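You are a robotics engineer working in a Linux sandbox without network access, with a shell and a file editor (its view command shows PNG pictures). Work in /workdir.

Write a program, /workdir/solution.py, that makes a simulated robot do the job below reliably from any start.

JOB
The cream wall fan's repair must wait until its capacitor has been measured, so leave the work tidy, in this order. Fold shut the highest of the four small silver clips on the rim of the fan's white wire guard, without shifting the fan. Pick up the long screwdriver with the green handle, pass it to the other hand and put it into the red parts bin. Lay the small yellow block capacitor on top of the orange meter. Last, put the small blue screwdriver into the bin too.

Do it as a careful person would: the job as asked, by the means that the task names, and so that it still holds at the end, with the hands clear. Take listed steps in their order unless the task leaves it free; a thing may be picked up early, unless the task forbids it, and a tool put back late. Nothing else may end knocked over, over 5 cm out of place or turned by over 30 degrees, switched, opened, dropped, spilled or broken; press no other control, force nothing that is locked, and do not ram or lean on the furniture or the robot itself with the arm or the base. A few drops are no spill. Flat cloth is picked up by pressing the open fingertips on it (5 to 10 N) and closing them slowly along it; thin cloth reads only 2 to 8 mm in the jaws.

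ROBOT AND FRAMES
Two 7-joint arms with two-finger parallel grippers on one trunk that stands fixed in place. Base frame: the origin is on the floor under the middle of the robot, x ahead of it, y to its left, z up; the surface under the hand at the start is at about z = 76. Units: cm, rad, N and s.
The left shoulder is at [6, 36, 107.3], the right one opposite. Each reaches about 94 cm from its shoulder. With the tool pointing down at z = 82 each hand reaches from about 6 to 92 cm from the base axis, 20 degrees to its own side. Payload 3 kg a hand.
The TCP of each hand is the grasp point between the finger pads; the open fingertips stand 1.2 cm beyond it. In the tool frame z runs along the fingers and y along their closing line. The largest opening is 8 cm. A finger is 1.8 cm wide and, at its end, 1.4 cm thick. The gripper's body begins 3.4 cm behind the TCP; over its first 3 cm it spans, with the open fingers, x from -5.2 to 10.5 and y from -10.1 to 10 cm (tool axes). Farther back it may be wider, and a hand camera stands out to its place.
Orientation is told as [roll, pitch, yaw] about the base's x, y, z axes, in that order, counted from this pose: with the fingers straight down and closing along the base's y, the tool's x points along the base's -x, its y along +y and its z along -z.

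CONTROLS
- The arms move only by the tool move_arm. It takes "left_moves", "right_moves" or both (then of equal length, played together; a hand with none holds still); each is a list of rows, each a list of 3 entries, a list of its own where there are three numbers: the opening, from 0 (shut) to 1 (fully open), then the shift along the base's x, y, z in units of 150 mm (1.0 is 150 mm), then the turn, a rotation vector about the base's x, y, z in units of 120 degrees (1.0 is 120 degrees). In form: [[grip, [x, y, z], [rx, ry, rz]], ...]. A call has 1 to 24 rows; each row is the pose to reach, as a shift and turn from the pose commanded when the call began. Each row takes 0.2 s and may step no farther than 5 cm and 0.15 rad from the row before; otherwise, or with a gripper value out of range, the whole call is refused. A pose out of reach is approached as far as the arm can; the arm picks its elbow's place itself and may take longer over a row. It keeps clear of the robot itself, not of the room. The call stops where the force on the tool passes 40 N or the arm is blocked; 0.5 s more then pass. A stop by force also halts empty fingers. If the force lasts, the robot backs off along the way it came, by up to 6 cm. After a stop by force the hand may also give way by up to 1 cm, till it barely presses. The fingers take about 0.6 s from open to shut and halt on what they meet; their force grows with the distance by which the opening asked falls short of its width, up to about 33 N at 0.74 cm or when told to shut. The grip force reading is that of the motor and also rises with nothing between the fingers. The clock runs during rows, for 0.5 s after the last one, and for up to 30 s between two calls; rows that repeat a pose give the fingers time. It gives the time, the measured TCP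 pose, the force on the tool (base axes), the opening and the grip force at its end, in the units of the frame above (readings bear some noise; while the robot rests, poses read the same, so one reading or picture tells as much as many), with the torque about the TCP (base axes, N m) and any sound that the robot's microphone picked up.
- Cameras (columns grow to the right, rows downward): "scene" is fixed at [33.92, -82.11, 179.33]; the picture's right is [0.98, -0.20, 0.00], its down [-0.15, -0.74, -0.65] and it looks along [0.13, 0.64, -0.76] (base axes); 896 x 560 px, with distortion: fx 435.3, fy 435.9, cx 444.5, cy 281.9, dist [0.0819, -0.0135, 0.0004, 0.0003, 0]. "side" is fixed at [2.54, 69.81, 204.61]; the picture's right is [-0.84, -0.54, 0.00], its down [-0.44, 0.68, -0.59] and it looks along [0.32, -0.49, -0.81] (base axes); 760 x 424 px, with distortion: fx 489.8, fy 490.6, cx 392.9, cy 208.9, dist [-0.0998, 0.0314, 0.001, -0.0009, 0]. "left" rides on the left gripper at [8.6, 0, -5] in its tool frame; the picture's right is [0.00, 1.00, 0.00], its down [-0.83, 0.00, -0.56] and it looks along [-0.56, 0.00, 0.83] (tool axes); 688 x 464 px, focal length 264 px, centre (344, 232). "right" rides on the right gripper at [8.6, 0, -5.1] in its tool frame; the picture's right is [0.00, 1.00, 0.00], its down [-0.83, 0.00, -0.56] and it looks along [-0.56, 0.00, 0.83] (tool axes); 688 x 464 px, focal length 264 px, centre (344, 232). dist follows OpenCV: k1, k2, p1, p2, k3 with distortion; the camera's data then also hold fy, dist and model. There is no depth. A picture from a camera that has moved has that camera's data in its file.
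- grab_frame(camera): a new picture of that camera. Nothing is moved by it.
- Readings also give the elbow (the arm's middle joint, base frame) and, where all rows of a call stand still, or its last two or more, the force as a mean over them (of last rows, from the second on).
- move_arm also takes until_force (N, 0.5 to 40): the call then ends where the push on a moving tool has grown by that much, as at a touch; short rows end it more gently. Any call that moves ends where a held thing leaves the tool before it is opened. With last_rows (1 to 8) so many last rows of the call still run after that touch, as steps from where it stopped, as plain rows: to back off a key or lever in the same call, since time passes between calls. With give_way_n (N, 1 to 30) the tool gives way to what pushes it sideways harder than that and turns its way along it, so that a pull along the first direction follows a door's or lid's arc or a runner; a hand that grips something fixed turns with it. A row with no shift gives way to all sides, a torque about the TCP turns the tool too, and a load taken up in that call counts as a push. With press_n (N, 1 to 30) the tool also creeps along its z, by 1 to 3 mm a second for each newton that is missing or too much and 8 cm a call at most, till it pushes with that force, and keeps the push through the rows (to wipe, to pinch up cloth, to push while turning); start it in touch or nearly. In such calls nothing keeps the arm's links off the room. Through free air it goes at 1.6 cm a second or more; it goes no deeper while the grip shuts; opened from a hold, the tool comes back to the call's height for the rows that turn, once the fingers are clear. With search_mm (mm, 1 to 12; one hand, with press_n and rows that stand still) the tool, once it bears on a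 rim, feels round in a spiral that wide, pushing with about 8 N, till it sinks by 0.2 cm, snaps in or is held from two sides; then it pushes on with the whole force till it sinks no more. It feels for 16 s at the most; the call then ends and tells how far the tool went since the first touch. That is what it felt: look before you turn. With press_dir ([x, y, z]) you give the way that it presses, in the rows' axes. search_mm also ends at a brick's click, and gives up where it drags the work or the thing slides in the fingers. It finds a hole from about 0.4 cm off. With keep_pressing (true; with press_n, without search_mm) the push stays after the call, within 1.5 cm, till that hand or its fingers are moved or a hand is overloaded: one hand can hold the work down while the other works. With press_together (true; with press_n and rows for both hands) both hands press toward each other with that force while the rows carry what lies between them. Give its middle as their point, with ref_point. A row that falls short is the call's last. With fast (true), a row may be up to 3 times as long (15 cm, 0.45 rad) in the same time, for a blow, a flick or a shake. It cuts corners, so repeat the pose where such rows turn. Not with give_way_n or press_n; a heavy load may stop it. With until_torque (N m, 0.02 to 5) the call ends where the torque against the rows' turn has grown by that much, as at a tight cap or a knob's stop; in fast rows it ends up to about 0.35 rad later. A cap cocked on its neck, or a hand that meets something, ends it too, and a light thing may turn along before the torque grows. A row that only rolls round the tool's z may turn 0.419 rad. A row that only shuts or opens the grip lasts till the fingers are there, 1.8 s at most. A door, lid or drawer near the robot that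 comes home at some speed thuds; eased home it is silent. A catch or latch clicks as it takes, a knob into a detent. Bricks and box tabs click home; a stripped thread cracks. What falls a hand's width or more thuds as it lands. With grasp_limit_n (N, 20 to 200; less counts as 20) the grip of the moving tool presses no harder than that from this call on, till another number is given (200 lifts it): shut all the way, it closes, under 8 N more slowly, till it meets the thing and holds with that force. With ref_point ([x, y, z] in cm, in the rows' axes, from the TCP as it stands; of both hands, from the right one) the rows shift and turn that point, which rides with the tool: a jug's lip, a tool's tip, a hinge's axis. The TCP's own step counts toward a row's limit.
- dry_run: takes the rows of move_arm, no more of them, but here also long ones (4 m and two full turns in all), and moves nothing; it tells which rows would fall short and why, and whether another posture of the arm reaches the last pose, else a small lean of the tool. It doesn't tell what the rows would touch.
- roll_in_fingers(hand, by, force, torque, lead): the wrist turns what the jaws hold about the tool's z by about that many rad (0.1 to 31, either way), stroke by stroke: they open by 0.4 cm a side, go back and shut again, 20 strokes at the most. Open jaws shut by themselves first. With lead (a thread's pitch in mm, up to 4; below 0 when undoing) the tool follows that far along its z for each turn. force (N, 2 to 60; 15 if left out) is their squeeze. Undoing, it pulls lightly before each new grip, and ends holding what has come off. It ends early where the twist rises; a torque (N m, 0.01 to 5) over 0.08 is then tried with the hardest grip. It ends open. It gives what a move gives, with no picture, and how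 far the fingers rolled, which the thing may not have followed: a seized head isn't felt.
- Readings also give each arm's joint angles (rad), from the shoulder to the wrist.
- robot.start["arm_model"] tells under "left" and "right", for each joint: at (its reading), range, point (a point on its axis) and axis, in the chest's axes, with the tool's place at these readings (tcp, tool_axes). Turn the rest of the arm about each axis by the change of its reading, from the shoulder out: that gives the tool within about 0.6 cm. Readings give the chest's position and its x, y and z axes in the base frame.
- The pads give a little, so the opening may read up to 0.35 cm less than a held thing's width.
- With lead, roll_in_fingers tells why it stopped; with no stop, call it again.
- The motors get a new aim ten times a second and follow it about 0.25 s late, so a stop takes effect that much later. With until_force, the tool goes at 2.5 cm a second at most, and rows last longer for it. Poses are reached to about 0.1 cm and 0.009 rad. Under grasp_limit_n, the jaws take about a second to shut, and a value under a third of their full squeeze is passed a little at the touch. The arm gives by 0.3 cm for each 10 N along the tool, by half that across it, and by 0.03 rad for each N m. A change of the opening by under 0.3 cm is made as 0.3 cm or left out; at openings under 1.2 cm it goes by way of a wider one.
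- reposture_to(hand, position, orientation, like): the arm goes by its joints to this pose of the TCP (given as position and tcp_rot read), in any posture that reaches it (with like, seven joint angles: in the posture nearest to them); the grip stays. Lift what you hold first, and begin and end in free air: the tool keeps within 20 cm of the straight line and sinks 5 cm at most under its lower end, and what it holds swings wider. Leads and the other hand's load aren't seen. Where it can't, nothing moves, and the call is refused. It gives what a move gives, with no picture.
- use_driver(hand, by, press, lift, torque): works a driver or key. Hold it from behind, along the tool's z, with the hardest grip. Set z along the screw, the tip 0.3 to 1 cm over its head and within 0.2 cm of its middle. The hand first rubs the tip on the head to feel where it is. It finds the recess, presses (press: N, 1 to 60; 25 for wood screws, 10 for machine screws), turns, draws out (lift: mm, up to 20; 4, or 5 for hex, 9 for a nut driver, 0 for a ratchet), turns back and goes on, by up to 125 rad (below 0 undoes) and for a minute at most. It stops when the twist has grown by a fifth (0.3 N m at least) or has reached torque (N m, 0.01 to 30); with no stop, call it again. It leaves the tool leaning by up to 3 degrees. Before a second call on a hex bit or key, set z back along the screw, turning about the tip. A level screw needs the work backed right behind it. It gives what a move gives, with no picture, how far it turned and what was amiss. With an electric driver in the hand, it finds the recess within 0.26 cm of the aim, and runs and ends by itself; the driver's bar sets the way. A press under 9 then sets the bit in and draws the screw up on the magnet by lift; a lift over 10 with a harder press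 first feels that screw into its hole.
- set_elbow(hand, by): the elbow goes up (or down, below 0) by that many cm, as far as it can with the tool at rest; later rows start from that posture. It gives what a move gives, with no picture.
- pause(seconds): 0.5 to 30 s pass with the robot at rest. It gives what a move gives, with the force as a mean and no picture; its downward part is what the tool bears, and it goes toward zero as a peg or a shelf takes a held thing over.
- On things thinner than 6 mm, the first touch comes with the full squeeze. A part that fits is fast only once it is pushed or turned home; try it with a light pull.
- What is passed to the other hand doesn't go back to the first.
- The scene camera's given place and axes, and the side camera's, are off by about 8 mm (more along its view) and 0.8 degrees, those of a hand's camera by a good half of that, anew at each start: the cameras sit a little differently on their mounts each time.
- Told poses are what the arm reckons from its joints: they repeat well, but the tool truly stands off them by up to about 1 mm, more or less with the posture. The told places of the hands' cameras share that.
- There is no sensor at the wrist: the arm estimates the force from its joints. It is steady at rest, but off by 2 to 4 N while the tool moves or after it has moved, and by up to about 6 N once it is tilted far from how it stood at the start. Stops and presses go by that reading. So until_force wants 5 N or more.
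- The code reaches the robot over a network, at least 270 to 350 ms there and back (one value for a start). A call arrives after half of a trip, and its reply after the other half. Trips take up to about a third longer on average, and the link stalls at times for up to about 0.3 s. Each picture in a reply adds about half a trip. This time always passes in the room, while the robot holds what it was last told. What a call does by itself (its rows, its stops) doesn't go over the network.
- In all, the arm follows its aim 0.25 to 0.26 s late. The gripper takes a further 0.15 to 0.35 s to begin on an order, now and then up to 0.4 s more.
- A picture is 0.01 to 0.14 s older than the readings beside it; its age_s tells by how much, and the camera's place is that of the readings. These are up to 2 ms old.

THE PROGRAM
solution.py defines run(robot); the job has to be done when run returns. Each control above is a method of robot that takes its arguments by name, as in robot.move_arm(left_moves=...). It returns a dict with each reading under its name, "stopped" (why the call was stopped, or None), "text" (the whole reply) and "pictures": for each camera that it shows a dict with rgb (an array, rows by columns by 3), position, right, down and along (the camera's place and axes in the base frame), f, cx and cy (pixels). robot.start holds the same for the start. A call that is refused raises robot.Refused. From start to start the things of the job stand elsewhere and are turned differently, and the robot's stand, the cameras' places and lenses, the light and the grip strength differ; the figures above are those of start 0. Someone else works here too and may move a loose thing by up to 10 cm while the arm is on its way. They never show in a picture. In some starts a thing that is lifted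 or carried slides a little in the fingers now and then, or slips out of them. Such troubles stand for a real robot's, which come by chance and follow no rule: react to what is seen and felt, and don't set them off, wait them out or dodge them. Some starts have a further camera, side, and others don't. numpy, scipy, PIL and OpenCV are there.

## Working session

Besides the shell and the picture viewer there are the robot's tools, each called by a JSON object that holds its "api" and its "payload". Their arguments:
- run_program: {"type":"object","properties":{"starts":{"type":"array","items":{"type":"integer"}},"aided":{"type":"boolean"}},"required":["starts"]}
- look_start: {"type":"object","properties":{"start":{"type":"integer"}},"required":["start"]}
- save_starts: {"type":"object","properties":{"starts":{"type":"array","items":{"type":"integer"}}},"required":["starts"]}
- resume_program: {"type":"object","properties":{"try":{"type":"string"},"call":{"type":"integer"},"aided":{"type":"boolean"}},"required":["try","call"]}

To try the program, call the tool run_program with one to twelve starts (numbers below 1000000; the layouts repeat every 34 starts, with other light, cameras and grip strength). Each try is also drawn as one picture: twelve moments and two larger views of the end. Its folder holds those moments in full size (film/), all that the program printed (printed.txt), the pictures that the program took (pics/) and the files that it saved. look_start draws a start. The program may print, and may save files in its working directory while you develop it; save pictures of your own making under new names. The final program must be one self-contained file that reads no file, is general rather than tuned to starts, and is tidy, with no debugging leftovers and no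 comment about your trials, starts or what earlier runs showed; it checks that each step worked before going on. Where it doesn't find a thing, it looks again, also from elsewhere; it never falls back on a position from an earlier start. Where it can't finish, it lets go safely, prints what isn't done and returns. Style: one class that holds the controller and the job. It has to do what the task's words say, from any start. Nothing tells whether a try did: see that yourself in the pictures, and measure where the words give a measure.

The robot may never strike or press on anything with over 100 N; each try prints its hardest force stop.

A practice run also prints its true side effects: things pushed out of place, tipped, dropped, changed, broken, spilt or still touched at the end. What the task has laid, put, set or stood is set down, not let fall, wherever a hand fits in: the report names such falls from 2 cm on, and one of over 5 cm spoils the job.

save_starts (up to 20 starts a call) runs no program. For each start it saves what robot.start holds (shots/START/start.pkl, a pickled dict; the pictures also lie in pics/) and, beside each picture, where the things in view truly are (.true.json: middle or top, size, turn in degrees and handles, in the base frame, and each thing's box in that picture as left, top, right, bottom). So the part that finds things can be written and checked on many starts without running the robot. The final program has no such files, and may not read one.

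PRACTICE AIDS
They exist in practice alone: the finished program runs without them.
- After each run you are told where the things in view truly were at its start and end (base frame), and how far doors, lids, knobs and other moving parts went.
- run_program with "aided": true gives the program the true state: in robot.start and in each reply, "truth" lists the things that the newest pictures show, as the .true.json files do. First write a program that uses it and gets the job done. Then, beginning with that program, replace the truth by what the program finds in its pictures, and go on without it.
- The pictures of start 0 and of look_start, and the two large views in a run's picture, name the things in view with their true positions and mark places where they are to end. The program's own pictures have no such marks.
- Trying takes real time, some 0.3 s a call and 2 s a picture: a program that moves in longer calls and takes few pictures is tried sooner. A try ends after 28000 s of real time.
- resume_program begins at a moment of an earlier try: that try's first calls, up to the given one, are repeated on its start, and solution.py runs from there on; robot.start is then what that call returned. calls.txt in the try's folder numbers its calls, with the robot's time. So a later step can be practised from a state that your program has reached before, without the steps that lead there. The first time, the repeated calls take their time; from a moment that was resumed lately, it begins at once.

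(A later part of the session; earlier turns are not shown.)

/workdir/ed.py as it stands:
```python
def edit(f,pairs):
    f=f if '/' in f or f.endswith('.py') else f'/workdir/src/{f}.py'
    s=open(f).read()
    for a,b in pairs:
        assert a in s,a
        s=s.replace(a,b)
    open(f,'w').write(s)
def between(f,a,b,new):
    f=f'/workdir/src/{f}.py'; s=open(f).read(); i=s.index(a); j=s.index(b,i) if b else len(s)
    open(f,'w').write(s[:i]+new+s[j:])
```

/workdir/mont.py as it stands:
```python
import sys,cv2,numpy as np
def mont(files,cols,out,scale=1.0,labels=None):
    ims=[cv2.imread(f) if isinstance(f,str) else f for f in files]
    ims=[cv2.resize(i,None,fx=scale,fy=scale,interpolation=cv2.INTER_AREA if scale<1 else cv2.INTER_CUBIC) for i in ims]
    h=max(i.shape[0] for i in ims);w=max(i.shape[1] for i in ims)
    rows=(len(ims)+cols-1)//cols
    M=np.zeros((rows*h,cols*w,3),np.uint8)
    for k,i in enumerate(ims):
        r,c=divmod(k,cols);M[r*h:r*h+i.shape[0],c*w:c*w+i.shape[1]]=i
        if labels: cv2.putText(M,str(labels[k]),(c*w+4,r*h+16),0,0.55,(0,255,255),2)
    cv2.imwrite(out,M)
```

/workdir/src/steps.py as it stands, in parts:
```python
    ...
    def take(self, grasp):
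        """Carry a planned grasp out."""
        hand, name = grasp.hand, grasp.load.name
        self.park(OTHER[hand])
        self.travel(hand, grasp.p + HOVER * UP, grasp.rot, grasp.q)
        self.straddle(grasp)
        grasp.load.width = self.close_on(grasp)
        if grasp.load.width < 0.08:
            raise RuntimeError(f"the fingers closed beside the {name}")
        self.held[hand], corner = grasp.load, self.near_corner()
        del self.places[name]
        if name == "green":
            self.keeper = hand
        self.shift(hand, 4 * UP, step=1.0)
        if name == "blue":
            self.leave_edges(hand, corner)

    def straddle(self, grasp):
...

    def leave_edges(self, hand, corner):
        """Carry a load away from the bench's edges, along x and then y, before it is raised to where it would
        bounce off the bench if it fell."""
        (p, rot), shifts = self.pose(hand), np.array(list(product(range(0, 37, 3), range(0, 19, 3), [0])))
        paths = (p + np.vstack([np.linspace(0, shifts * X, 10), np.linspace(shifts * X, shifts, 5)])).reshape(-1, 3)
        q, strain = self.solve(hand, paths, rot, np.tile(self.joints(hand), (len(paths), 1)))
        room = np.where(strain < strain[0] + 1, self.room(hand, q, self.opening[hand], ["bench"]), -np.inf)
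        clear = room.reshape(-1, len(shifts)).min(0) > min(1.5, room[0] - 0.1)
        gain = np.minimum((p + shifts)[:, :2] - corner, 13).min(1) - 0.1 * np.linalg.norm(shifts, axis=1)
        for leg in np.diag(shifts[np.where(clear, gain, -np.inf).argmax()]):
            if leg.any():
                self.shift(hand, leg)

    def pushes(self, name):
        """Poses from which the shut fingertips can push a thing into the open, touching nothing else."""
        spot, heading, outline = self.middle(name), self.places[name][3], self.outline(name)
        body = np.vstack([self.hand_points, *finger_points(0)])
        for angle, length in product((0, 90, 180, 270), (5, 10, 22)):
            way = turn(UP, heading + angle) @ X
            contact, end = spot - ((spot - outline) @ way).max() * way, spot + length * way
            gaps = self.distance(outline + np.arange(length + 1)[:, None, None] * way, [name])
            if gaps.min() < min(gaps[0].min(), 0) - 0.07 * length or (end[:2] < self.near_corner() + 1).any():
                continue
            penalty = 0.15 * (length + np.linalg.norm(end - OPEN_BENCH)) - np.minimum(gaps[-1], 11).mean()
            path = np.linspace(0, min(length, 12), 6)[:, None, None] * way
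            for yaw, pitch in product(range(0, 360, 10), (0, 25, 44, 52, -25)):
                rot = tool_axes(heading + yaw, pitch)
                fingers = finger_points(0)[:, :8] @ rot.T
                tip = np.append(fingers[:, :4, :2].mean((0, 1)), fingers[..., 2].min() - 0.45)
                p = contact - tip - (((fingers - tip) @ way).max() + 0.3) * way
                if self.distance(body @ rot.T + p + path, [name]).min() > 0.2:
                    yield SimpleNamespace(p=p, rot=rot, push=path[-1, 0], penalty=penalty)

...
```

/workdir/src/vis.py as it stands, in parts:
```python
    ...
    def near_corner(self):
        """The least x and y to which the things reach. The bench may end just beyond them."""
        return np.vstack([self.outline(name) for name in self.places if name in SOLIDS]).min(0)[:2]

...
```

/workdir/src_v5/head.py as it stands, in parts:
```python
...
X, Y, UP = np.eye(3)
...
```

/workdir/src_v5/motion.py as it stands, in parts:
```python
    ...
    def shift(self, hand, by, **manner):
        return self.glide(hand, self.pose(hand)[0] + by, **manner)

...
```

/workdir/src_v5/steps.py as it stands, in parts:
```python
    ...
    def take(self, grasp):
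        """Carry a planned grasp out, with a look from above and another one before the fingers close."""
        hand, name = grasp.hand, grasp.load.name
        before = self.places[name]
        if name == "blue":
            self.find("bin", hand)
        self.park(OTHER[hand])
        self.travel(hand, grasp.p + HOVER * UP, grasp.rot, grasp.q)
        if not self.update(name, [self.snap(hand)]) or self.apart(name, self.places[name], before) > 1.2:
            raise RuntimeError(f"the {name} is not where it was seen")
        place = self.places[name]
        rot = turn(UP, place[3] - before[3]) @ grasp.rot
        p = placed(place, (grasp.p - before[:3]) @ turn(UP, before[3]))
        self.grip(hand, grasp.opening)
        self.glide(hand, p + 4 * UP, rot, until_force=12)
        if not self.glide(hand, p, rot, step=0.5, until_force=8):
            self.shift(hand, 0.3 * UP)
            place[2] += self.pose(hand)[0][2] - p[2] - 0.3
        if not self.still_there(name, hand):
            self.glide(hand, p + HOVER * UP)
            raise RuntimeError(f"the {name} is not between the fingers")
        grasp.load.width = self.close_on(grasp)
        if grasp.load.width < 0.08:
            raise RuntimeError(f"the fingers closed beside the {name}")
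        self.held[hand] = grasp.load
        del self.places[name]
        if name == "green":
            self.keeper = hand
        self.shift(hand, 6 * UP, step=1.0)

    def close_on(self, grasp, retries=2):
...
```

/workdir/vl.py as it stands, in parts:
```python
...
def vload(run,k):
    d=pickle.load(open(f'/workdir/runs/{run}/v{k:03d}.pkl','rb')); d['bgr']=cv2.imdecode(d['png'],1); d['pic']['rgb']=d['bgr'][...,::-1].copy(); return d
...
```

```bash
cd /workdir && grep -A400 "STEP put the blue" runs/040_start14/log.txt | grep -vE "find.look_at|LOC bin|park|pic" | sed 's/ q\[.*\]//; s/ \[(0.*//' | cut -c1-110 | sed -n '30,62p'; grep -A400 "STEP put the blue" runs/040_start29/log.txt | grep -E "close_on|PRINT|nudge.shift" | sed 's/ q\[.*\]//' | cut -c1-110; echo; grep -A400 "STEP put the blue" runs/040_start28/log.txt | grep -vE "find.look_at|LOC bin|park|pic" | sed 's/ q\[.*\]//; s/ \[(0.*//' | cut -c1-110 | sed -n '16,42p'
```

```text
LOC blue None 
LOC blue None 
LOC blue None 
LOC blue None 
LOC blue None 
LOC blue None  [(-0.08, 51, -7, 102), (-0.08, 52, -11, 282)]
LOC blue None  [(-0.08, 52, -13, 133), (-0.08, 53, -17, 298)]
LOC blue None 
LOC blue None  [(-0.0, 53, 4, -101), (-0.07, 46, -2, 213)]
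LOC blue None  [(-0.08, 51, -7, 102), (-0.08, 52, -11, 282)]
LOC blue None  [(-0.06, 51, -7, 102), (-0.08, 52, -11, 282)]
LOC blue None  [(-0.08, 51, -7, 102), (-0.08, 52, -11, 282)]
PRINT Trying to put the blue screwdriver in the bin: the blue was not found.
LOC blue None 
LOC blue None 
LOC blue None  [(-0.0, 49, -54, 102), (-0.02, 50, -58, 281), (-0.06, 53, -57, 14)]
LOC blue None 
LOC blue None 
LOC blue None 
LOC blue None 
LOC blue None 
LOC blue None  [(-0.01, 58, -91, 381), (-0.02, 54, -93, 202), (-0.02, 54, -93, 206)]
LOC blue None  [(-0.08, 51, -7, 102), (-0.08, 52, -11, 282)]
LOC blue None  [(-0.08, 52, -13, 133), (-0.08, 53, -17, 298)]
LOC blue None 
LOC blue None 
LOC blue None  [(-0.08, 51, -7, 102), (-0.08, 52, -11, 282)]
LOC blue None  [(-0.05, 51, -7, 102), (-0.08, 52, -11, 282)]
LOC blue None  [(-0.08, 51, -7, 102), (-0.08, 52, -11, 282)]
PRINT Trying to put the blue screwdriver in the bin: the blue was not found.
LOC blue None 
LOC blue None 
LOC blue None  [(-0.06, 53, -57, 372), (-0.07, 53, -57, 383), (-0.07, 49, -58, 197)]
  130 pick.take.close_on.grip r [46.8, -40.7, 77.6] F[1, 0, 1] w1.55 
PRINT inject 7
PRINT Trying to put the blue screwdriver in the bin: the blue left the right hand.
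  177 pick.take.close_on.grip r [66.6, -37.7, 77.6] F[0, 0, 1] w1.55 
PRINT inject 4
PRINT Trying to put the blue screwdriver in the bin: the blue left the right hand.
  222 pick.nudge.shift.glide r [72.4, -23.3, 77.8] F[4, 0, -2] w0.0 
  223 pick.nudge.shift.glide r [73.1, -22.8, 77.9] F[3, 0, -2] w0.0 
  225 pick.nudge.shift.glide r [72.4, -23.5, 91.9] F[3, 0, -3] w0.0 
PRINT Trying to put the blue screwdriver in the bin: the blue had to be moved into the open first.
  258 pick.take.close_on.grip r [73.1, -18.0, 77.7] F[2, 2, 5] w0.2 
PRINT Trying to put the blue screwdriver in the bin: the blue had to be moved into the open first.
  352 pick.take.close_on.grip r [77.6, -29.6, 77.6] F[0, 1, 2] w0.2 
PRINT All done.

LOC blue [64.1, -8.4, 76.0, 426.0] err [0.06, -0.23, 0.4, -0.03]
STILL blue score 0.96 apart 0.06 err [0.06, -0.23, 0.4, -0.03]
PRINT Trying to put the blue screwdriver in the bin: the blue had to be moved into the open first.
LOC blue [46.0, 21.9, 76.0, -30.2] err [0.04, 0.01, 0.3, -0.19]
LOC blue [46.1, 21.9, 76.0, -29.8] err [0.11, -0.03, 0.3, 0.22]
STILL blue score 0.83 apart 0.16 err [0.11, -0.03, 0.3, 0.22]
  300 put.travel.shift.glide l [55.4, 23.4, 96.0] F[0, 0, -1] w1.55 
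  302 put.travel.carry.carry l [51.2, 9.0, 96.0] F[-1, 1, 0] w1.55 
PRINT inject 8
  304 put.travel.carry.grip l [51.2, 9.0, 96.0] F[-2, 1, 0] w3.95  heard: thud
  305 put.travel.carry.grip l [51.2, 9.0, 96.0] F[-2, 1, 0] w0.0 
PRINT Trying to put the blue screwdriver in the bin: the blue left the left hand.
LOC blue [36.7, 14.5, 76.0, 514.8] err [0.37, -0.18, 0.0, -0.19]
LOC blue [36.5, 14.5, 76.0, 517.4] err [0.2, -0.19, 0.0, 2.41]
LOC blue [36.4, 14.6, 76.0, 515.5] err [0.11, -0.05, 0.0, 0.48]
STILL blue score 0.84 apart 0.02 err [0.11, -0.05, 0.0, 0.48]
  364 put.travel.shift.glide r [45.1, 13.3, 96.0] F[1, 1, -2] w1.55 
  370 put.travel.carry.carry r [46.2, -0.3, 96.0] F[0, 1, -1] w1.55 
  373 put.travel.carry.carry r [46.5, -5.1, 96.0] F[0, -1, -2] w1.55 
  374 put.travel.glide r [46.6, -5.2, 94.8] F[0, -1, -2] w1.55 
STILL bin score 0.89 apart 0.51 err [0.18, 0.05, 0.0, 0.13]
  380 put.glide r [46.7, -5.2, 83.2] F[1, -1, -1] w1.55 
  382 put.glide r [46.6, -5.1, 79.8] F[0, -1, -1] w1.55 
  384 put.release.grip r [46.6, -5.1, 79.9] F[0, -1, 0] w3.15 
  386 put.release.shift.glide r [46.6, -5.2, 84.9] F[0, 0, -3] w3.15 
  388 put.release.shift.glide r [46.6, -5.1, 96.8] F[0, 0, -2] w3.15 
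  391 look_at.travel.swing r [56.7, -8.4, 110.3] F[-1, 0, -2] w3.15 
```

```bash
cd /workdir && cat vl.py | head -30; python3 vl.py 040_start0 "[26,27]" 2 0.9 && cp v/a.png v/b.png && python3 vl.py 040_start29 "[29,31]" 2 0.9 && python3 -c "
import cv2,numpy as np
cv2.imwrite('v/a.png',np.vstack([cv2.imread('v/b.png'),cv2.imread('v/a.png')]))"
```

```text
import pickle,cv2,glob,numpy as np
from mont import mont
def vload(run,k):
    d=pickle.load(open(f'/workdir/runs/{run}/v{k:03d}.pkl','rb')); d['bgr']=cv2.imdecode(d['png'],1); d['pic']['rgb']=d['bgr'][...,::-1].copy(); return d
def count(run): return len(glob.glob(f'/workdir/runs/{run}/v*.pkl'))
def show(run,ks,cols=4,scale=0.6,out='v/a.png'):
    D=[vload(run,k) for k in ks]; mont([d['bgr'] for d in D],cols,out,scale,[f"{k} {d['hand'][0]} {d['tag'][-28:]}" for k,d in zip(ks,D)])
if __name__=='__main__':
    import sys
    run=sys.argv[1]; ks=eval(sys.argv[2]); show(run,list(ks),int(sys.argv[3]) if len(sys.argv)>3 else 4,float(sys.argv[4]) if len(sys.argv)>4 else 0.6)
```

View /workdir/v/a.png

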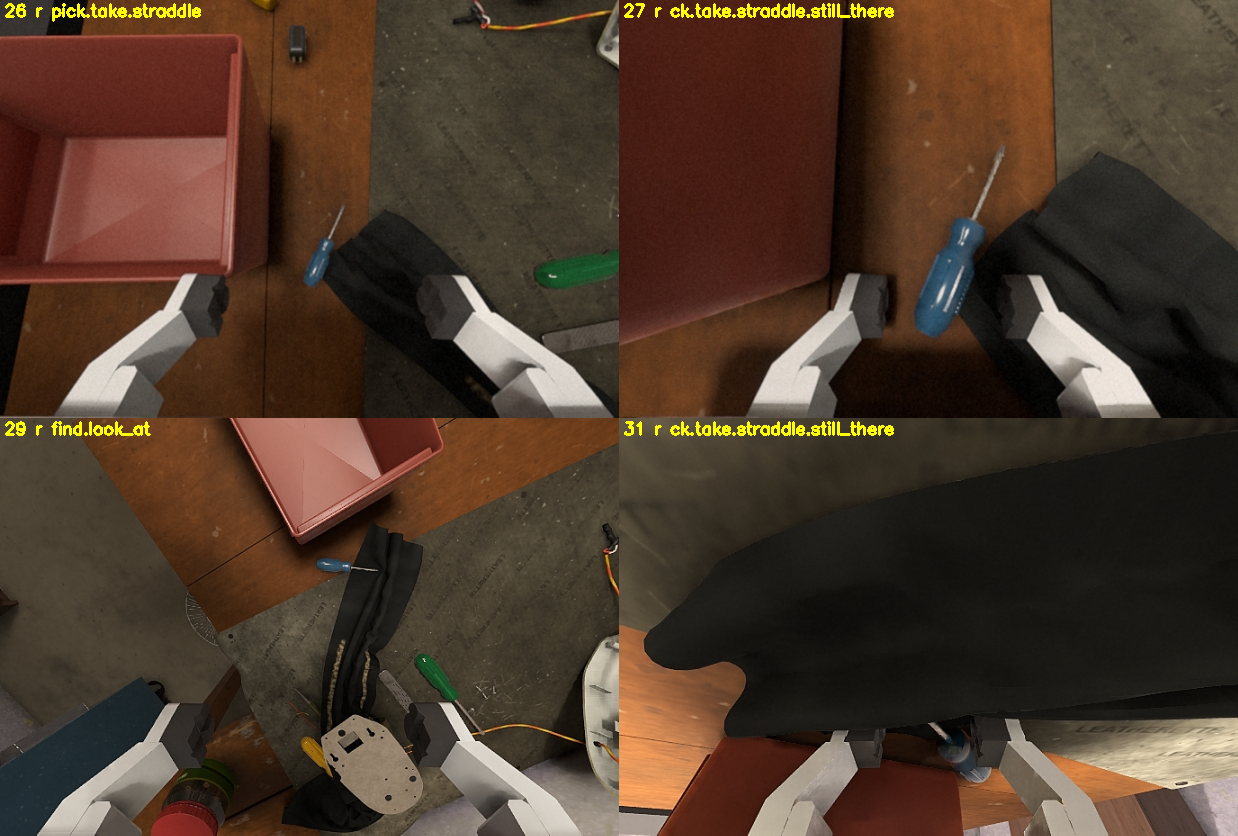

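```bash
cd /workdir && python3 - <<'EOF'
from ed import *
between('steps','    def leave_edges(self','    def pushes(self','')
edit('steps',[('''        self.held[hand], corner = grasp.load, self.near_corner()
''','''        self.held[hand] = grasp.load
'''),('''        self.shift(hand, 4 * UP, step=1.0)
        if name == "blue":
            self.leave_edges(hand, corner)
''','''        self.shift(hand, 6 * UP, step=1.0)
''')])
from vl import *
for k in (26,28,29,30,31):
    d=vload('040_start0',k)
    if 'long black cloth' in d['truth']: print(k,d['truth']['long black cloth'])
EOF
```

```text
26 {'name': 'long black cloth', 'centre': [80.8, -46.9, 77.2], 'corners': [[99.0, -53.4, 76.5], [59.2, -25.3, 76.8], [52.1, -31.5, 76.0], [92.8, -69.3, 76.0]], 'top_z': 79.6, 'own_corners': [[86.2, -55.9, 76.5], [92.8, -69.3, 76.0], [59.2, -26.1, 76.2], [52.1, -31.5, 76.0]], 'lies_open': 0.49}
30 {'name': 'long black cloth', 'centre': [71.2, -23.0, 77.2], 'corners': [[93.8, -51.7, 76.3], [58.1, 8.6, 76.9], [52.9, 8.4, 76.5], [78.4, -57.3, 77.2]], 'top_z': 79.3, 'own_corners': [[78.4, -57.3, 77.2], [93.8, -51.7, 76.3], [55.3, 1.8, 76.2], [53.5, 9.4, 78.3]], 'lies_open': 0.53}
31 {'name': 'long black cloth', 'centre': [71.2, -23.0, 77.2], 'corners': [[93.8, -51.7, 76.3], [58.1, 8.6, 76.9], [52.9, 8.4, 76.5], [78.4, -57.3, 77.2]], 'top_z': 79.3, 'own_corners': [[78.4, -57.3, 77.2], [93.8, -51.7, 76.3], [55.3, 1.8, 76.2], [53.5, 9.4, 78.3]], 'lies_open': 0.53}
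```

```bash
cd /workdir && ls && wc -l src/*.py && cat mk.sh && cat src/steps.py
```

```text
__pycache__
cal0.pkl
carve.npz
cases.pkl
col.py
dv.py
e1.py
e2.py
e30.py
e31.py
e32.py
e33.py
e34.py
ed.py
fake.py
fan0.pkl
fan1.pkl
fanfit.py
fanview.py
final_v1.py
fk.sh
lg.sh
lib0.py
meet.pkl
mi.sh
mk.sh
mont.py
o1.txt
o2.txt
offl.py
pics
runs
sfm.py
shots
sm.sh
solution.py
src
src_v1
src_v2
src_v3
src_v4
src_v5
start0
summ.py
t1.py
t10.py
t11.py
t12.py
t13.py
t14.py
t15.py
t16.py
t17.py
t18.py
t19.py
t2.py
t20.py
t21.py
t22.py
t23.py
t24.py
t25.py
t26.py
t27.py
t28.py
t29.py
t3.py
t30.py
t31.py
t32.py
t33.py
t34.py
t35.py
t36.py
t37.py
t38.py
t39.py
t4.py
t40.py
t41.py
t42.py
t43.py
t44.py
t45.py
t5.py
t6.py
t7.py
t8.py
t9.py
tr.py
v
vl.py
vo.py
   98 src/cam.py
   77 src/dev.py
   18 src/exp.py
  248 src/geom.py
  114 src/head.py
   35 src/inj.py
   18 src/inj2.py
   28 src/inj3.py
   13 src/inj4.py
  141 src/motion.py
  428 src/steps.py
  185 src/vis.py
    7 src/vis0.py
 1410 total
#!/bin/bash
# usage: mk.sh parts...
cd /workdir; rm -f solution.py; for p in "$@"; do cat src/$p.py >> solution.py; done; python3 -m py_compile solution.py && wc -l solution.py

    # ---- looking about

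    def look_at(self, hand, target, distance, sight=-UP, yaws=range(0, 360, 30)):
        """Take a picture of a point, looking along the given line of sight as nearly as is easy."""
        self.park(OTHER[hand])
        options = []
        for yaw, pitch, roll in product(yaws, range(-40, 81, 20), (-40, -20, 0, 20, 40)):
            rot = tool_axes(yaw, pitch, roll)
            options.append(SimpleNamespace(p=target - rot @ (CAMERA_IN_TOOL + distance * SIGHT), rot=rot,
                                           penalty=4 * np.linalg.norm(rot @ SIGHT - sight) + 0.003 * abs(roll)))
        best = self.choose(hand, options, self.opening[hand], margin=6, entry=0 * UP)
        self.travel(hand, best.p, best.rot, best.q)
        if hand not in self.held and self.opening[hand] < 8:
            self.grip(hand, 8)
        return self.snap(hand)

    def look_round(self, hand, target, looks):
        """The pictures of a point from those of the given looks that the hand can take."""
        views, side = [], SIDE[hand]
        for sight, yaw, distance in looks:
            with suppress(RuntimeError):
                views.append(self.look_at(hand, target, distance, np.multiply(sight, (1, side, 1)), [yaw * side]))
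        return views

    def find_fan(self):
        """Look over the bench from high up, from ever new lookouts, till the pictures show the fan."""
        self.places.pop("fan", None)
        for lookout in self.lookouts:
            for hand, y in zip(SIDE, lookout):
                self.overviews += self.look_round(hand, np.array([80, y, BENCH]), OVERVIEW)
            if self.overviews and self.update("fan", self.overviews):
                return
        raise RuntimeError("the fan is nowhere to be seen")

    def survey(self):
        """Calibrate both hand cameras and find the things of the job, and the spare capacitor among them."""
        views = [self.snap(hand) for hand in SIDE]
        if "fan" not in self.places:
            self.find_fan()
        for hand in ("right", "left"):
            middle = np.array([43.0, 20.0 * SIDE[hand], BENCH])
            own = self.look_round(hand, middle, SURVEY)
            if len(own) < 3:
                raise RuntimeError(f"the {hand} camera could not be calibrated")
            self.calibrate(hand, own, middle)
            views += own
        for name in SOLIDS:
            self.update(name, views)

    def find(self, name, hand=None):
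        """Look straight down at a thing: where it is expected, and then all over the bench."""
        expected, loads = self.places.get(name, np.zeros(4))[:2], len(self.held)
        spots = sorted(product(*SEARCH), key=lambda spot: np.linalg.norm(spot - expected))
        if name in self.places:
            spots.insert(0, self.middle(name)[:2])
        for _ in range(len(spots) + 4):
            if not spots or len(self.held) < loads:
                break
            spot = spots.pop(0)
            with suppress(RuntimeError):
                view = self.look_at(hand or ("left" if spot[1] > 5 else "right"), np.append(spot, BENCH),
                                    46 if name == "bin" else 36)
                if self.update(name, [view]):
                    if np.linalg.norm(self.middle(name)[:2] - spot) < (3 if name == "bin" else 12):
                        return
                    spots.insert(0, self.middle(name)[:2])
        raise RuntimeError(f"the {name} was not found")

    def still_there(self, name, hand):
        """Look from where the hand is. Tells whether a thing still shows where it was thought to be."""
        view, hulls = self.snap(hand), coloured_hulls(name)
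        self.tinge(name, [view])
        place, score = self.fit(name, [view], self.places[name])
        before = placed(self.places[name], hulls)
        rays = before - self.camera(view)[0]
        across = np.linalg.norm(np.cross(placed(place, hulls) - before, rays), axis=-1) / np.linalg.norm(rays, axis=-1)
        return score > 0.3 and across.max() < (1.0 if name in GOALS else 1.3)

    # ---- the clip

    def find_rim(self, hand):
        """Take the fan's exact place from close looks at the rim of its guard."""
        if "fan" not in self.places:
            self.find_fan()
        place, views = self.places["fan"], []
        for sight in CLIP_SIGHTS:
            with suppress(RuntimeError):
                views.append(self.look_at(hand, placed(place, CLIP_HINGE), 20, turn(UP, place[3]) @ sight))
        place, clarity = self.fit_rim(views, place) if len(views) > 2 else (place, 0)
        if clarity < 0.7:
            del self.places["fan"]
            raise RuntimeError("the guard's rim did not show clearly")
        self.places["fan"] = place
        return place

    def shut_clip(self):
        """Draw the shut fingertips across the rim, so that they fold the clip over till it clicks."""
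        hand = "left"
        place = self.find_rim(hand)
        axis, radial = np.array([FAN_AXIS, CLIP_RADIAL]) @ turn(UP, place[3]).T
        rot = np.column_stack([-axis, np.cross(radial, axis), -radial])

        def tips_at(lead, height):
            return placed(place, CLIP_HINGE) + (lead - 0.9) * axis + (height + 1.2) * radial

        self.grip(hand, 0)
        self.go_to(hand, tips_at(-1.9, 9), rot)
        self.clicked, height = False, 0.88
        for _ in range(4):
            free = self.glide(hand, tips_at(-1.9, height), rot, step=0.5, until_force=8)
            for lead in (0.85, 1.05, 1.25):
                if free and not self.clicked:
                    free = self.glide(hand, tips_at(lead, height), rot, step=0.25, until_force=8)
            self.shift(hand, 0.6 * (radial - axis), step=0.3)
            self.glide(hand, tips_at(-1.9, 3), rot, step=1.0)
            if self.clicked:
                break
            height += -0.2 if free else 0.12
        self.glide(hand, tips_at(-1.9, 9), rot)
        if not self.clicked:
            raise RuntimeError("the clip did not click shut")

    # ---- picking up

    def usual_grasp(self, name):
        return "shaft" if name == "green" and self.passed else name

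    def plan_grasp(self, name, way, hand):
        """A hand's easiest grasp of a kind that takes a thing, and later sets it down, touching nothing else.

        The fingers may close somewhat askew, and so turn the thing, where it has the room for that.
        """
        place, sides, pitches = self.places[name], GRASPS[way]["sides"], GRASPS[way]["pitches"]
        skip = [name, "bench", "arm", *{self.support(self.middle(name))} - {"bin"}]
        skews, outline, found = (0, -12, 12, -24, 24, -35, 35), box_points(SOLIDS[name], 2), []
        for side, (_, along, _, opening, dislike) in enumerate(sides):
            skewed = [(*placed(place, along * (X - turn(UP, skew) @ X)), place[3] + skew) for skew in skews]
            gaps = [self.distance(placed(turned, outline), skip).min() for turned in np.array(skewed)]
            options = []
            for index, pitch in enumerate(pitches):
                load, penalty = hold(name, way, side, index), dislike + 0.03 * abs(pitch - pitches[0])
                with suppress(RuntimeError):
                    if way in ("capacitor", "blue"):
                        ends = self.put_poses(load)
                        penalty += self.choose(hand, ends, opening, skip=[*skip, GOALS[name], "green"]).cost
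                    options += [SimpleNamespace(p=p, rot=rot, hand=hand, opening=opening, load=load,
                                                penalty=penalty + 0.04 * abs(skew) + (skew / 25) ** 2)
                                for p, rot, skew, gap in zip(*tool_poses(load, skewed), skews, gaps)
                                if gap >= min(gaps[0], 0.1)]
            with suppress(RuntimeError):
                found.append(self.choose(hand, options, opening, skip=skip, margin=2))
        return min(found, key=lambda option: option.cost, default=None)

    def pick(self, name):
        """Pick a thing up, with whichever hand does it more easily. One that lies awkwardly is moved first."""
        hands = [self.keeper] if name == "green" and self.keeper else SIDE
        for way in (self.usual_grasp(name), "makeshift " + name):
            grasps = [grasp for grasp in (self.plan_grasp(name, way, hand) for hand in hands) if grasp]
            if grasps:
                self.take(min(grasps, key=lambda option: option.cost))
                if way == self.usual_grasp(name):
                    return
                self.set_aside(*self.held)
                break
        else:
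            self.nudge(name, hands)
        raise RuntimeError(f"the {name} had to be moved into the open first")

    def take(self, grasp):
        """Carry a planned grasp out."""
        hand, name = grasp.hand, grasp.load.name
        self.park(OTHER[hand])
        self.travel(hand, grasp.p + HOVER * UP, grasp.rot, grasp.q)
        self.straddle(grasp)
        grasp.load.width = self.close_on(grasp)
        if grasp.load.width < 0.08:
            raise RuntimeError(f"the fingers closed beside the {name}")
        self.held[hand] = grasp.load
        del self.places[name]
        if name == "green":
            self.keeper = hand
        self.shift(hand, 6 * UP, step=1.0)

    def straddle(self, grasp):
        """Look from above, lower the open fingers round a thing, and look again.

        The close look is often in shadow, so a second look from above may overrule it.
        """
        hand, name = grasp.hand, grasp.load.name
        before = self.places[name]
        for confirmed in (False, True):
            if not self.update(name, [self.snap(hand)]) or self.apart(name, self.places[name], before) > 1.2:
                raise RuntimeError(f"the {name} is not where it was seen")
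            place = self.places[name]
            rot = turn(UP, place[3] - before[3]) @ grasp.rot
            p = placed(place, (grasp.p - before[:3]) @ turn(UP, before[3]))
            self.grip(hand, grasp.opening)
            self.glide(hand, p + 4 * UP, rot, until_force=12)
            if not self.glide(hand, p, rot, step=0.5, until_force=8):
                self.shift(hand, 0.3 * UP)
                place[2] += self.pose(hand)[0][2] - p[2] - 0.3
            if self.still_there(name, hand) or (confirmed and self.is_at(hand, p, rot)):
                return
            self.glide(hand, p + HOVER * UP)
        raise RuntimeError(f"the {name} is not between the fingers")

    def close_on(self, grasp, retries=2):
        """Shut the fingers and return their width. Cloth that comes in too is stripped off along the thing."""
        width = self.grip(grasp.hand, 0)
        if width < grasp.load.width + 0.07 or not retries:
            return width
        self.grip(grasp.hand, width + 0.6)
        self.shift(grasp.hand, 2.5 * UP, step=1.0)
        self.shift(grasp.hand, -2.35 * UP, step=0.5, until_force=8)
        return self.close_on(grasp, retries - 1)

    def pushes(self, name):
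        """Poses from which the shut fingertips can push a thing into the open, touching nothing else."""
        spot, heading, outline = self.middle(name), self.places[name][3], self.outline(name)
        body = np.vstack([self.hand_points, *finger_points(0)])
        for angle, length in product((0, 90, 180, 270), (5, 10, 22)):
            way = turn(UP, heading + angle) @ X
            contact, end = spot - ((spot - outline) @ way).max() * way, spot + length * way
            gaps = self.distance(outline + np.arange(length + 1)[:, None, None] * way, [name])
            if gaps.min() < min(gaps[0].min(), 0) - 0.07 * length or (end[:2] < self.near_corner() + 1).any():
                continue
            penalty = 0.15 * (length + np.linalg.norm(end - OPEN_BENCH)) - np.minimum(gaps[-1], 11).mean()
            path = np.linspace(0, min(length, 12), 6)[:, None, None] * way
            for yaw, pitch in product(range(0, 360, 10), (0, 25, 44, 52, -25)):
                rot = tool_axes(heading + yaw, pitch)
                fingers = finger_points(0)[:, :8] @ rot.T
                tip = np.append(fingers[:, :4, :2].mean((0, 1)), fingers[..., 2].min() - 0.45)
                p = contact - tip - (((fingers - tip) @ way).max() + 0.3) * way
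                if self.distance(body @ rot.T + p + path, [name]).min() > 0.2:
                    yield SimpleNamespace(p=p, rot=rot, push=path[-1, 0], penalty=penalty)

    def nudge(self, name, hands):
        """Push a thing that cannot be taken, if possible with one of the hands that are to take it."""
        found, skip = [], [name, "bench", "arm"]
        for hand in SIDE:
            options = list(self.pushes(name))
            with suppress(RuntimeError):
                best = self.choose(hand, options, 0, skip=skip)
                found.append((best.cost + 3 * (hand not in hands), hand, best))
        if not found:
            raise RuntimeError(f"the {name} lies where no hand gets at it")
        _, hand, best = min(found)
        self.park(OTHER[hand])
        self.travel(hand, best.p + HOVER * UP, best.rot, best.q)
        self.grip(hand, 0)
        if not self.glide(hand, best.p, best.rot, step=0.5, until_force=8):
            self.shift(hand, 0.3 * UP)
        self.shift(hand, best.push, step=0.4, until_force=8)
        self.shift(hand, HOVER * UP - 0.1 * best.push)

    # ---- passing over

    def plan_meeting(self, giver, shaft):
        """The giving and the taking hand's poses for the pass: low over free bench, and away from its front edge."""
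        load, side, here = self.held[giver], -SIDE[giver], self.pose(giver)[0]
        heading, roll, x, y, height = np.array(list(product(*MEETINGS))).T
        axes = Rotation.from_euler("ZX", side * np.column_stack([heading, roll]), degrees=True).as_matrix()
        origin = np.column_stack([x, side * y, BENCH + height])
        give_rot, take_rot = axes @ load.axes.T, axes @ shaft.axes.T
        give_p, take_p = origin - give_rot @ load.origin, origin - take_rot @ shaft.origin
        give_q, give_cost = self.costs(giver, give_p, give_rot, 5.5, margin=5)
        take_q, take_cost = self.costs(OTHER[giver], take_p, take_rot, 5, ["arm"], 5, -9 * take_rot[:, :, 2])
        beneath = np.hstack([np.linspace(here, origin, 8, axis=1), np.linspace(give_p, take_p, 3, axis=1)])
        beneath[..., 2] = BENCH + 1
        cost = (give_cost + take_cost + 0.1 * height + 0.02 * np.linalg.norm(give_p - here, axis=1)
                + 0.25 * np.maximum(0, 8 - self.distance(beneath, ["spare", "blue", "capacitor"]).min(1))
                + 0.1 * np.maximum(0, self.near_corner()[0] + 22 - give_p[:, 0]))
        best = cost.argmin()
        if not np.isfinite(cost[best]):
            raise RuntimeError("there is no room for passing the screwdriver")
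        return (give_p[best], give_rot[best], give_q[best]), (take_p[best], take_rot[best], take_q[best])

    def hand_over(self, giver):
        """One hand holds the green screwdriver out, and the other takes it by the shaft."""
        taker, load = OTHER[giver], self.held[giver]
        spot = np.array([GRASPS["shaft"]["sides"][0][1], 0, SOLIDS["green"][5] / 2])
        upright = tool_axes(0, GRASPS["shaft"]["pitches"][0])
        sideways = turn(X, 90 * SIDE[giver]) @ upright
        shaft = SimpleNamespace(axes=sideways.T, origin=0.5 * UP - spot @ sideways)
        self.park(taker)
        self.check_load(giver)
        giving, (p, rot, q) = self.plan_meeting(giver, shaft)
        way_out = -9 * rot[:, 2]
        self.travel(giver, *giving)
        self.travel(taker, p + way_out, rot, q)
        self.grip(taker, 5)
        self.check_load(giver, taker)
        p, rot = self.pose(giver)
        axes = rot @ load.axes @ sideways
        arrived = self.glide(taker, p + rot @ load.origin - axes @ shaft.origin, axes, 1.0, until_force=8)
        if not arrived or not 0.08 < self.grip(taker, 0) < 1:
            self.grip(taker, 5)
            self.shift(taker, way_out)
            raise RuntimeError(f"the {taker} hand did not get hold of the shaft")
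        self.held[taker] = SimpleNamespace(name="green", axes=upright.T, origin=0.5 * UP - spot @ upright,
                                           width=self.state[taker + "_grip_width"])
        self.keeper, self.passed = taker, True
        self.release(giver, -9 * rot[:, 2])
        del self.places["green"]

    # ---- putting down

    def put_poses(self, load):
        """The tool's poses for setting a load down at its goal."""
        place = self.places[GOALS[load.name]]
        if load.name == "capacitor":
            rots = [(turn(UP, place[3] + yaw + skew) @ load.axes.T, skew) for yaw in (0, 180) for skew in (0, -15, 15)]
            return [SimpleNamespace(p=placed(place, [0, 0.35, FLOORS["meter"]]) - rot @ load.origin, rot=rot,
                                    penalty=0.2 * abs(skew)) for rot, skew in rots]
        if load.name == "green":
            butt = tool_axes(0) @ (load.origin + load.axes @ [SOLIDS["green"][0], 0, SOLIDS["green"][5] / 2])
            along, height = min(6.5, -8.5 - butt[0]), max(9.5, -butt[2])
            return [SimpleNamespace(p=placed(place, turn(UP, yaw + skew) @ [along, 0, height]),
                                    rot=tool_axes(place[3] + yaw + skew), penalty=(skew / 14) ** 2)
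                    for yaw in (90, -90) for skew in (0, -12, 12, -24, 24)]
        return [SimpleNamespace(p=placed(place, [-4.45 * way, -2.3, 3.8]), penalty=0,
                                rot=tool_axes(place[3] + 90 - 90 * way, 33, -8 * way)) for way in (1, -1)]

    def underside(self, hand, p, rot):
        """The height of a load's lowest point, with the hand at a pose."""
        load = self.held[hand]
        corners = np.vstack([*coloured_hulls(load.name), (SOLIDS[load.name][1], 0, SOLIDS[load.name][5] / 2)])
        return ((corners @ load.axes.T + load.origin) @ rot.T + p)[:, 2].min()

    def put(self, hand):
        """Carry the load to the bin or the meter, lower it till it is down, and let go."""
        self.park(OTHER[hand])
        load = self.held[hand]
        goal = GOALS[load.name]
        for _ in range(4):
            options = self.put_poses(load)
            rise = (BENCH + SOLIDS[goal][5] + 3.3 - self.underside(hand, options[0].p, options[0].rot)) * UP
            best = self.choose(hand, options, load.width + 1.6, skip=[goal, "bench", "green"], margin=2, entry=rise)
            self.travel(hand, best.p + rise, best.rot, best.q)
            if load.name == "green" and not self.check_load(hand):
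                continue
            if self.still_there(goal, hand):
                if goal == "meter":
                    allowed = 1.5 if self.lower(hand, best.p, best.rot) else -np.inf
                else:
                    allowed = 3.3
                    if not self.glide(hand, best.p, best.rot, step=0.5, until_force=7):
                        self.shift(hand, 0.1 * UP)
                if self.underside(hand, *self.pose(hand)) - BENCH - FLOORS[goal] < allowed:
                    self.release(hand, rise + 2 * UP)
                    return
                self.glide(hand, best.p + rise)
            self.find(goal, hand)
        raise RuntimeError(f"the {load.name} could not be set down at the {goal}")

    def set_aside(self, hand):
        """Lay the load down on a free part of the bench, where the usual grasp can take it again."""
        self.park(OTHER[hand])
        load, limits = self.held[hand], dict(opening=6, skip=["bench"], margin=5)
        places = list(product(*SPARE_SPOTS, [BENCH], range(0, 360, 30)))
        _, later = self.costs(hand, *tool_poses(hold(load.name, self.usual_grasp(load.name)), places), **limits)
        options = [SimpleNamespace(p=p, rot=rot, penalty=min(cost, 20) + 0.04 * np.linalg.norm(p - OPEN_BENCH))
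                   for p, rot, cost in zip(*tool_poses(load, places), later)]
        best = self.choose(hand, options, **limits)
        self.travel(hand, best.p + 8 * UP, best.rot, best.q)
        self.lower(hand, best.p, best.rot)
        self.release(hand, HOVER * UP)

    # ---- the job

    def bring(self, name):
        """Take a thing to its goal, and look whether it lies there. A load that fails twice is taken anew."""
        goal = GOALS[name]
        self.setbacks = self.setbacks + 1 if self.held else 0
        if self.setbacks > 1:
            self.set_aside(*self.held)
        if not self.held:
            self.find(goal)
            self.find(name)
            if self.support(self.middle(name)) != goal:
                self.pick(name)
        if self.held:
            if name == "green" and not self.passed:
                self.hand_over(*self.held)
            hand, = self.held
            self.put(hand)
            view = self.look_at(hand, self.places[goal][:3], 42)
            if not (self.update(goal, [view]) and self.update(name, [view])):
                raise RuntimeError(f"the {name} was not seen at the {goal}")
        if self.support(self.middle(name)) != goal:
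            raise RuntimeError(f"the {name} lies beside the {goal}")
        if name == "green" and not self.passed:
            raise RuntimeError("it lies in the bin but has not been passed over")

    def attempt(self, title, action, *arguments, tries=3):
        """Try an action a few times, but not on and on against the same trouble. Tells whether it worked."""
        troubles = []
        for _ in range(tries):
            try:
                action(*arguments)
                return True
            except (RuntimeError, self.robot.Refused) as trouble:
                print(f"Trying to {title}: {trouble}.")
                troubles.append(str(trouble))
                if troubles.count(troubles[-1]) > 4:
                    break
        return False

    def run(self):
        steps = [("find the things", 3, self.survey), ("shut the clip", 4, self.shut_clip),
                 ("pass the green screwdriver over and put it in the bin", 12, self.bring, "green"),
                 ("lay the capacitor on the meter", 12, self.bring, "capacitor"),
                 ("put the blue screwdriver in the bin", 12, self.bring, "blue")]
        while steps:
            title, tries, *action = steps[0]
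            if not self.attempt(title, *action, tries=tries):
                break
            steps.pop(0)
        for hand in list(self.held):
            self.attempt("lay the load down", self.set_aside, hand)
        for hand in sorted(SIDE, key=lambda hand: self.pose(hand)[0][2], reverse=True):
            self.attempt("take the hands clear", self.park, hand)
        print("Not done: " + "; ".join(title for title, *_ in steps) + "." if steps else "All done.")


def run(robot):
    Job(robot).run()
```

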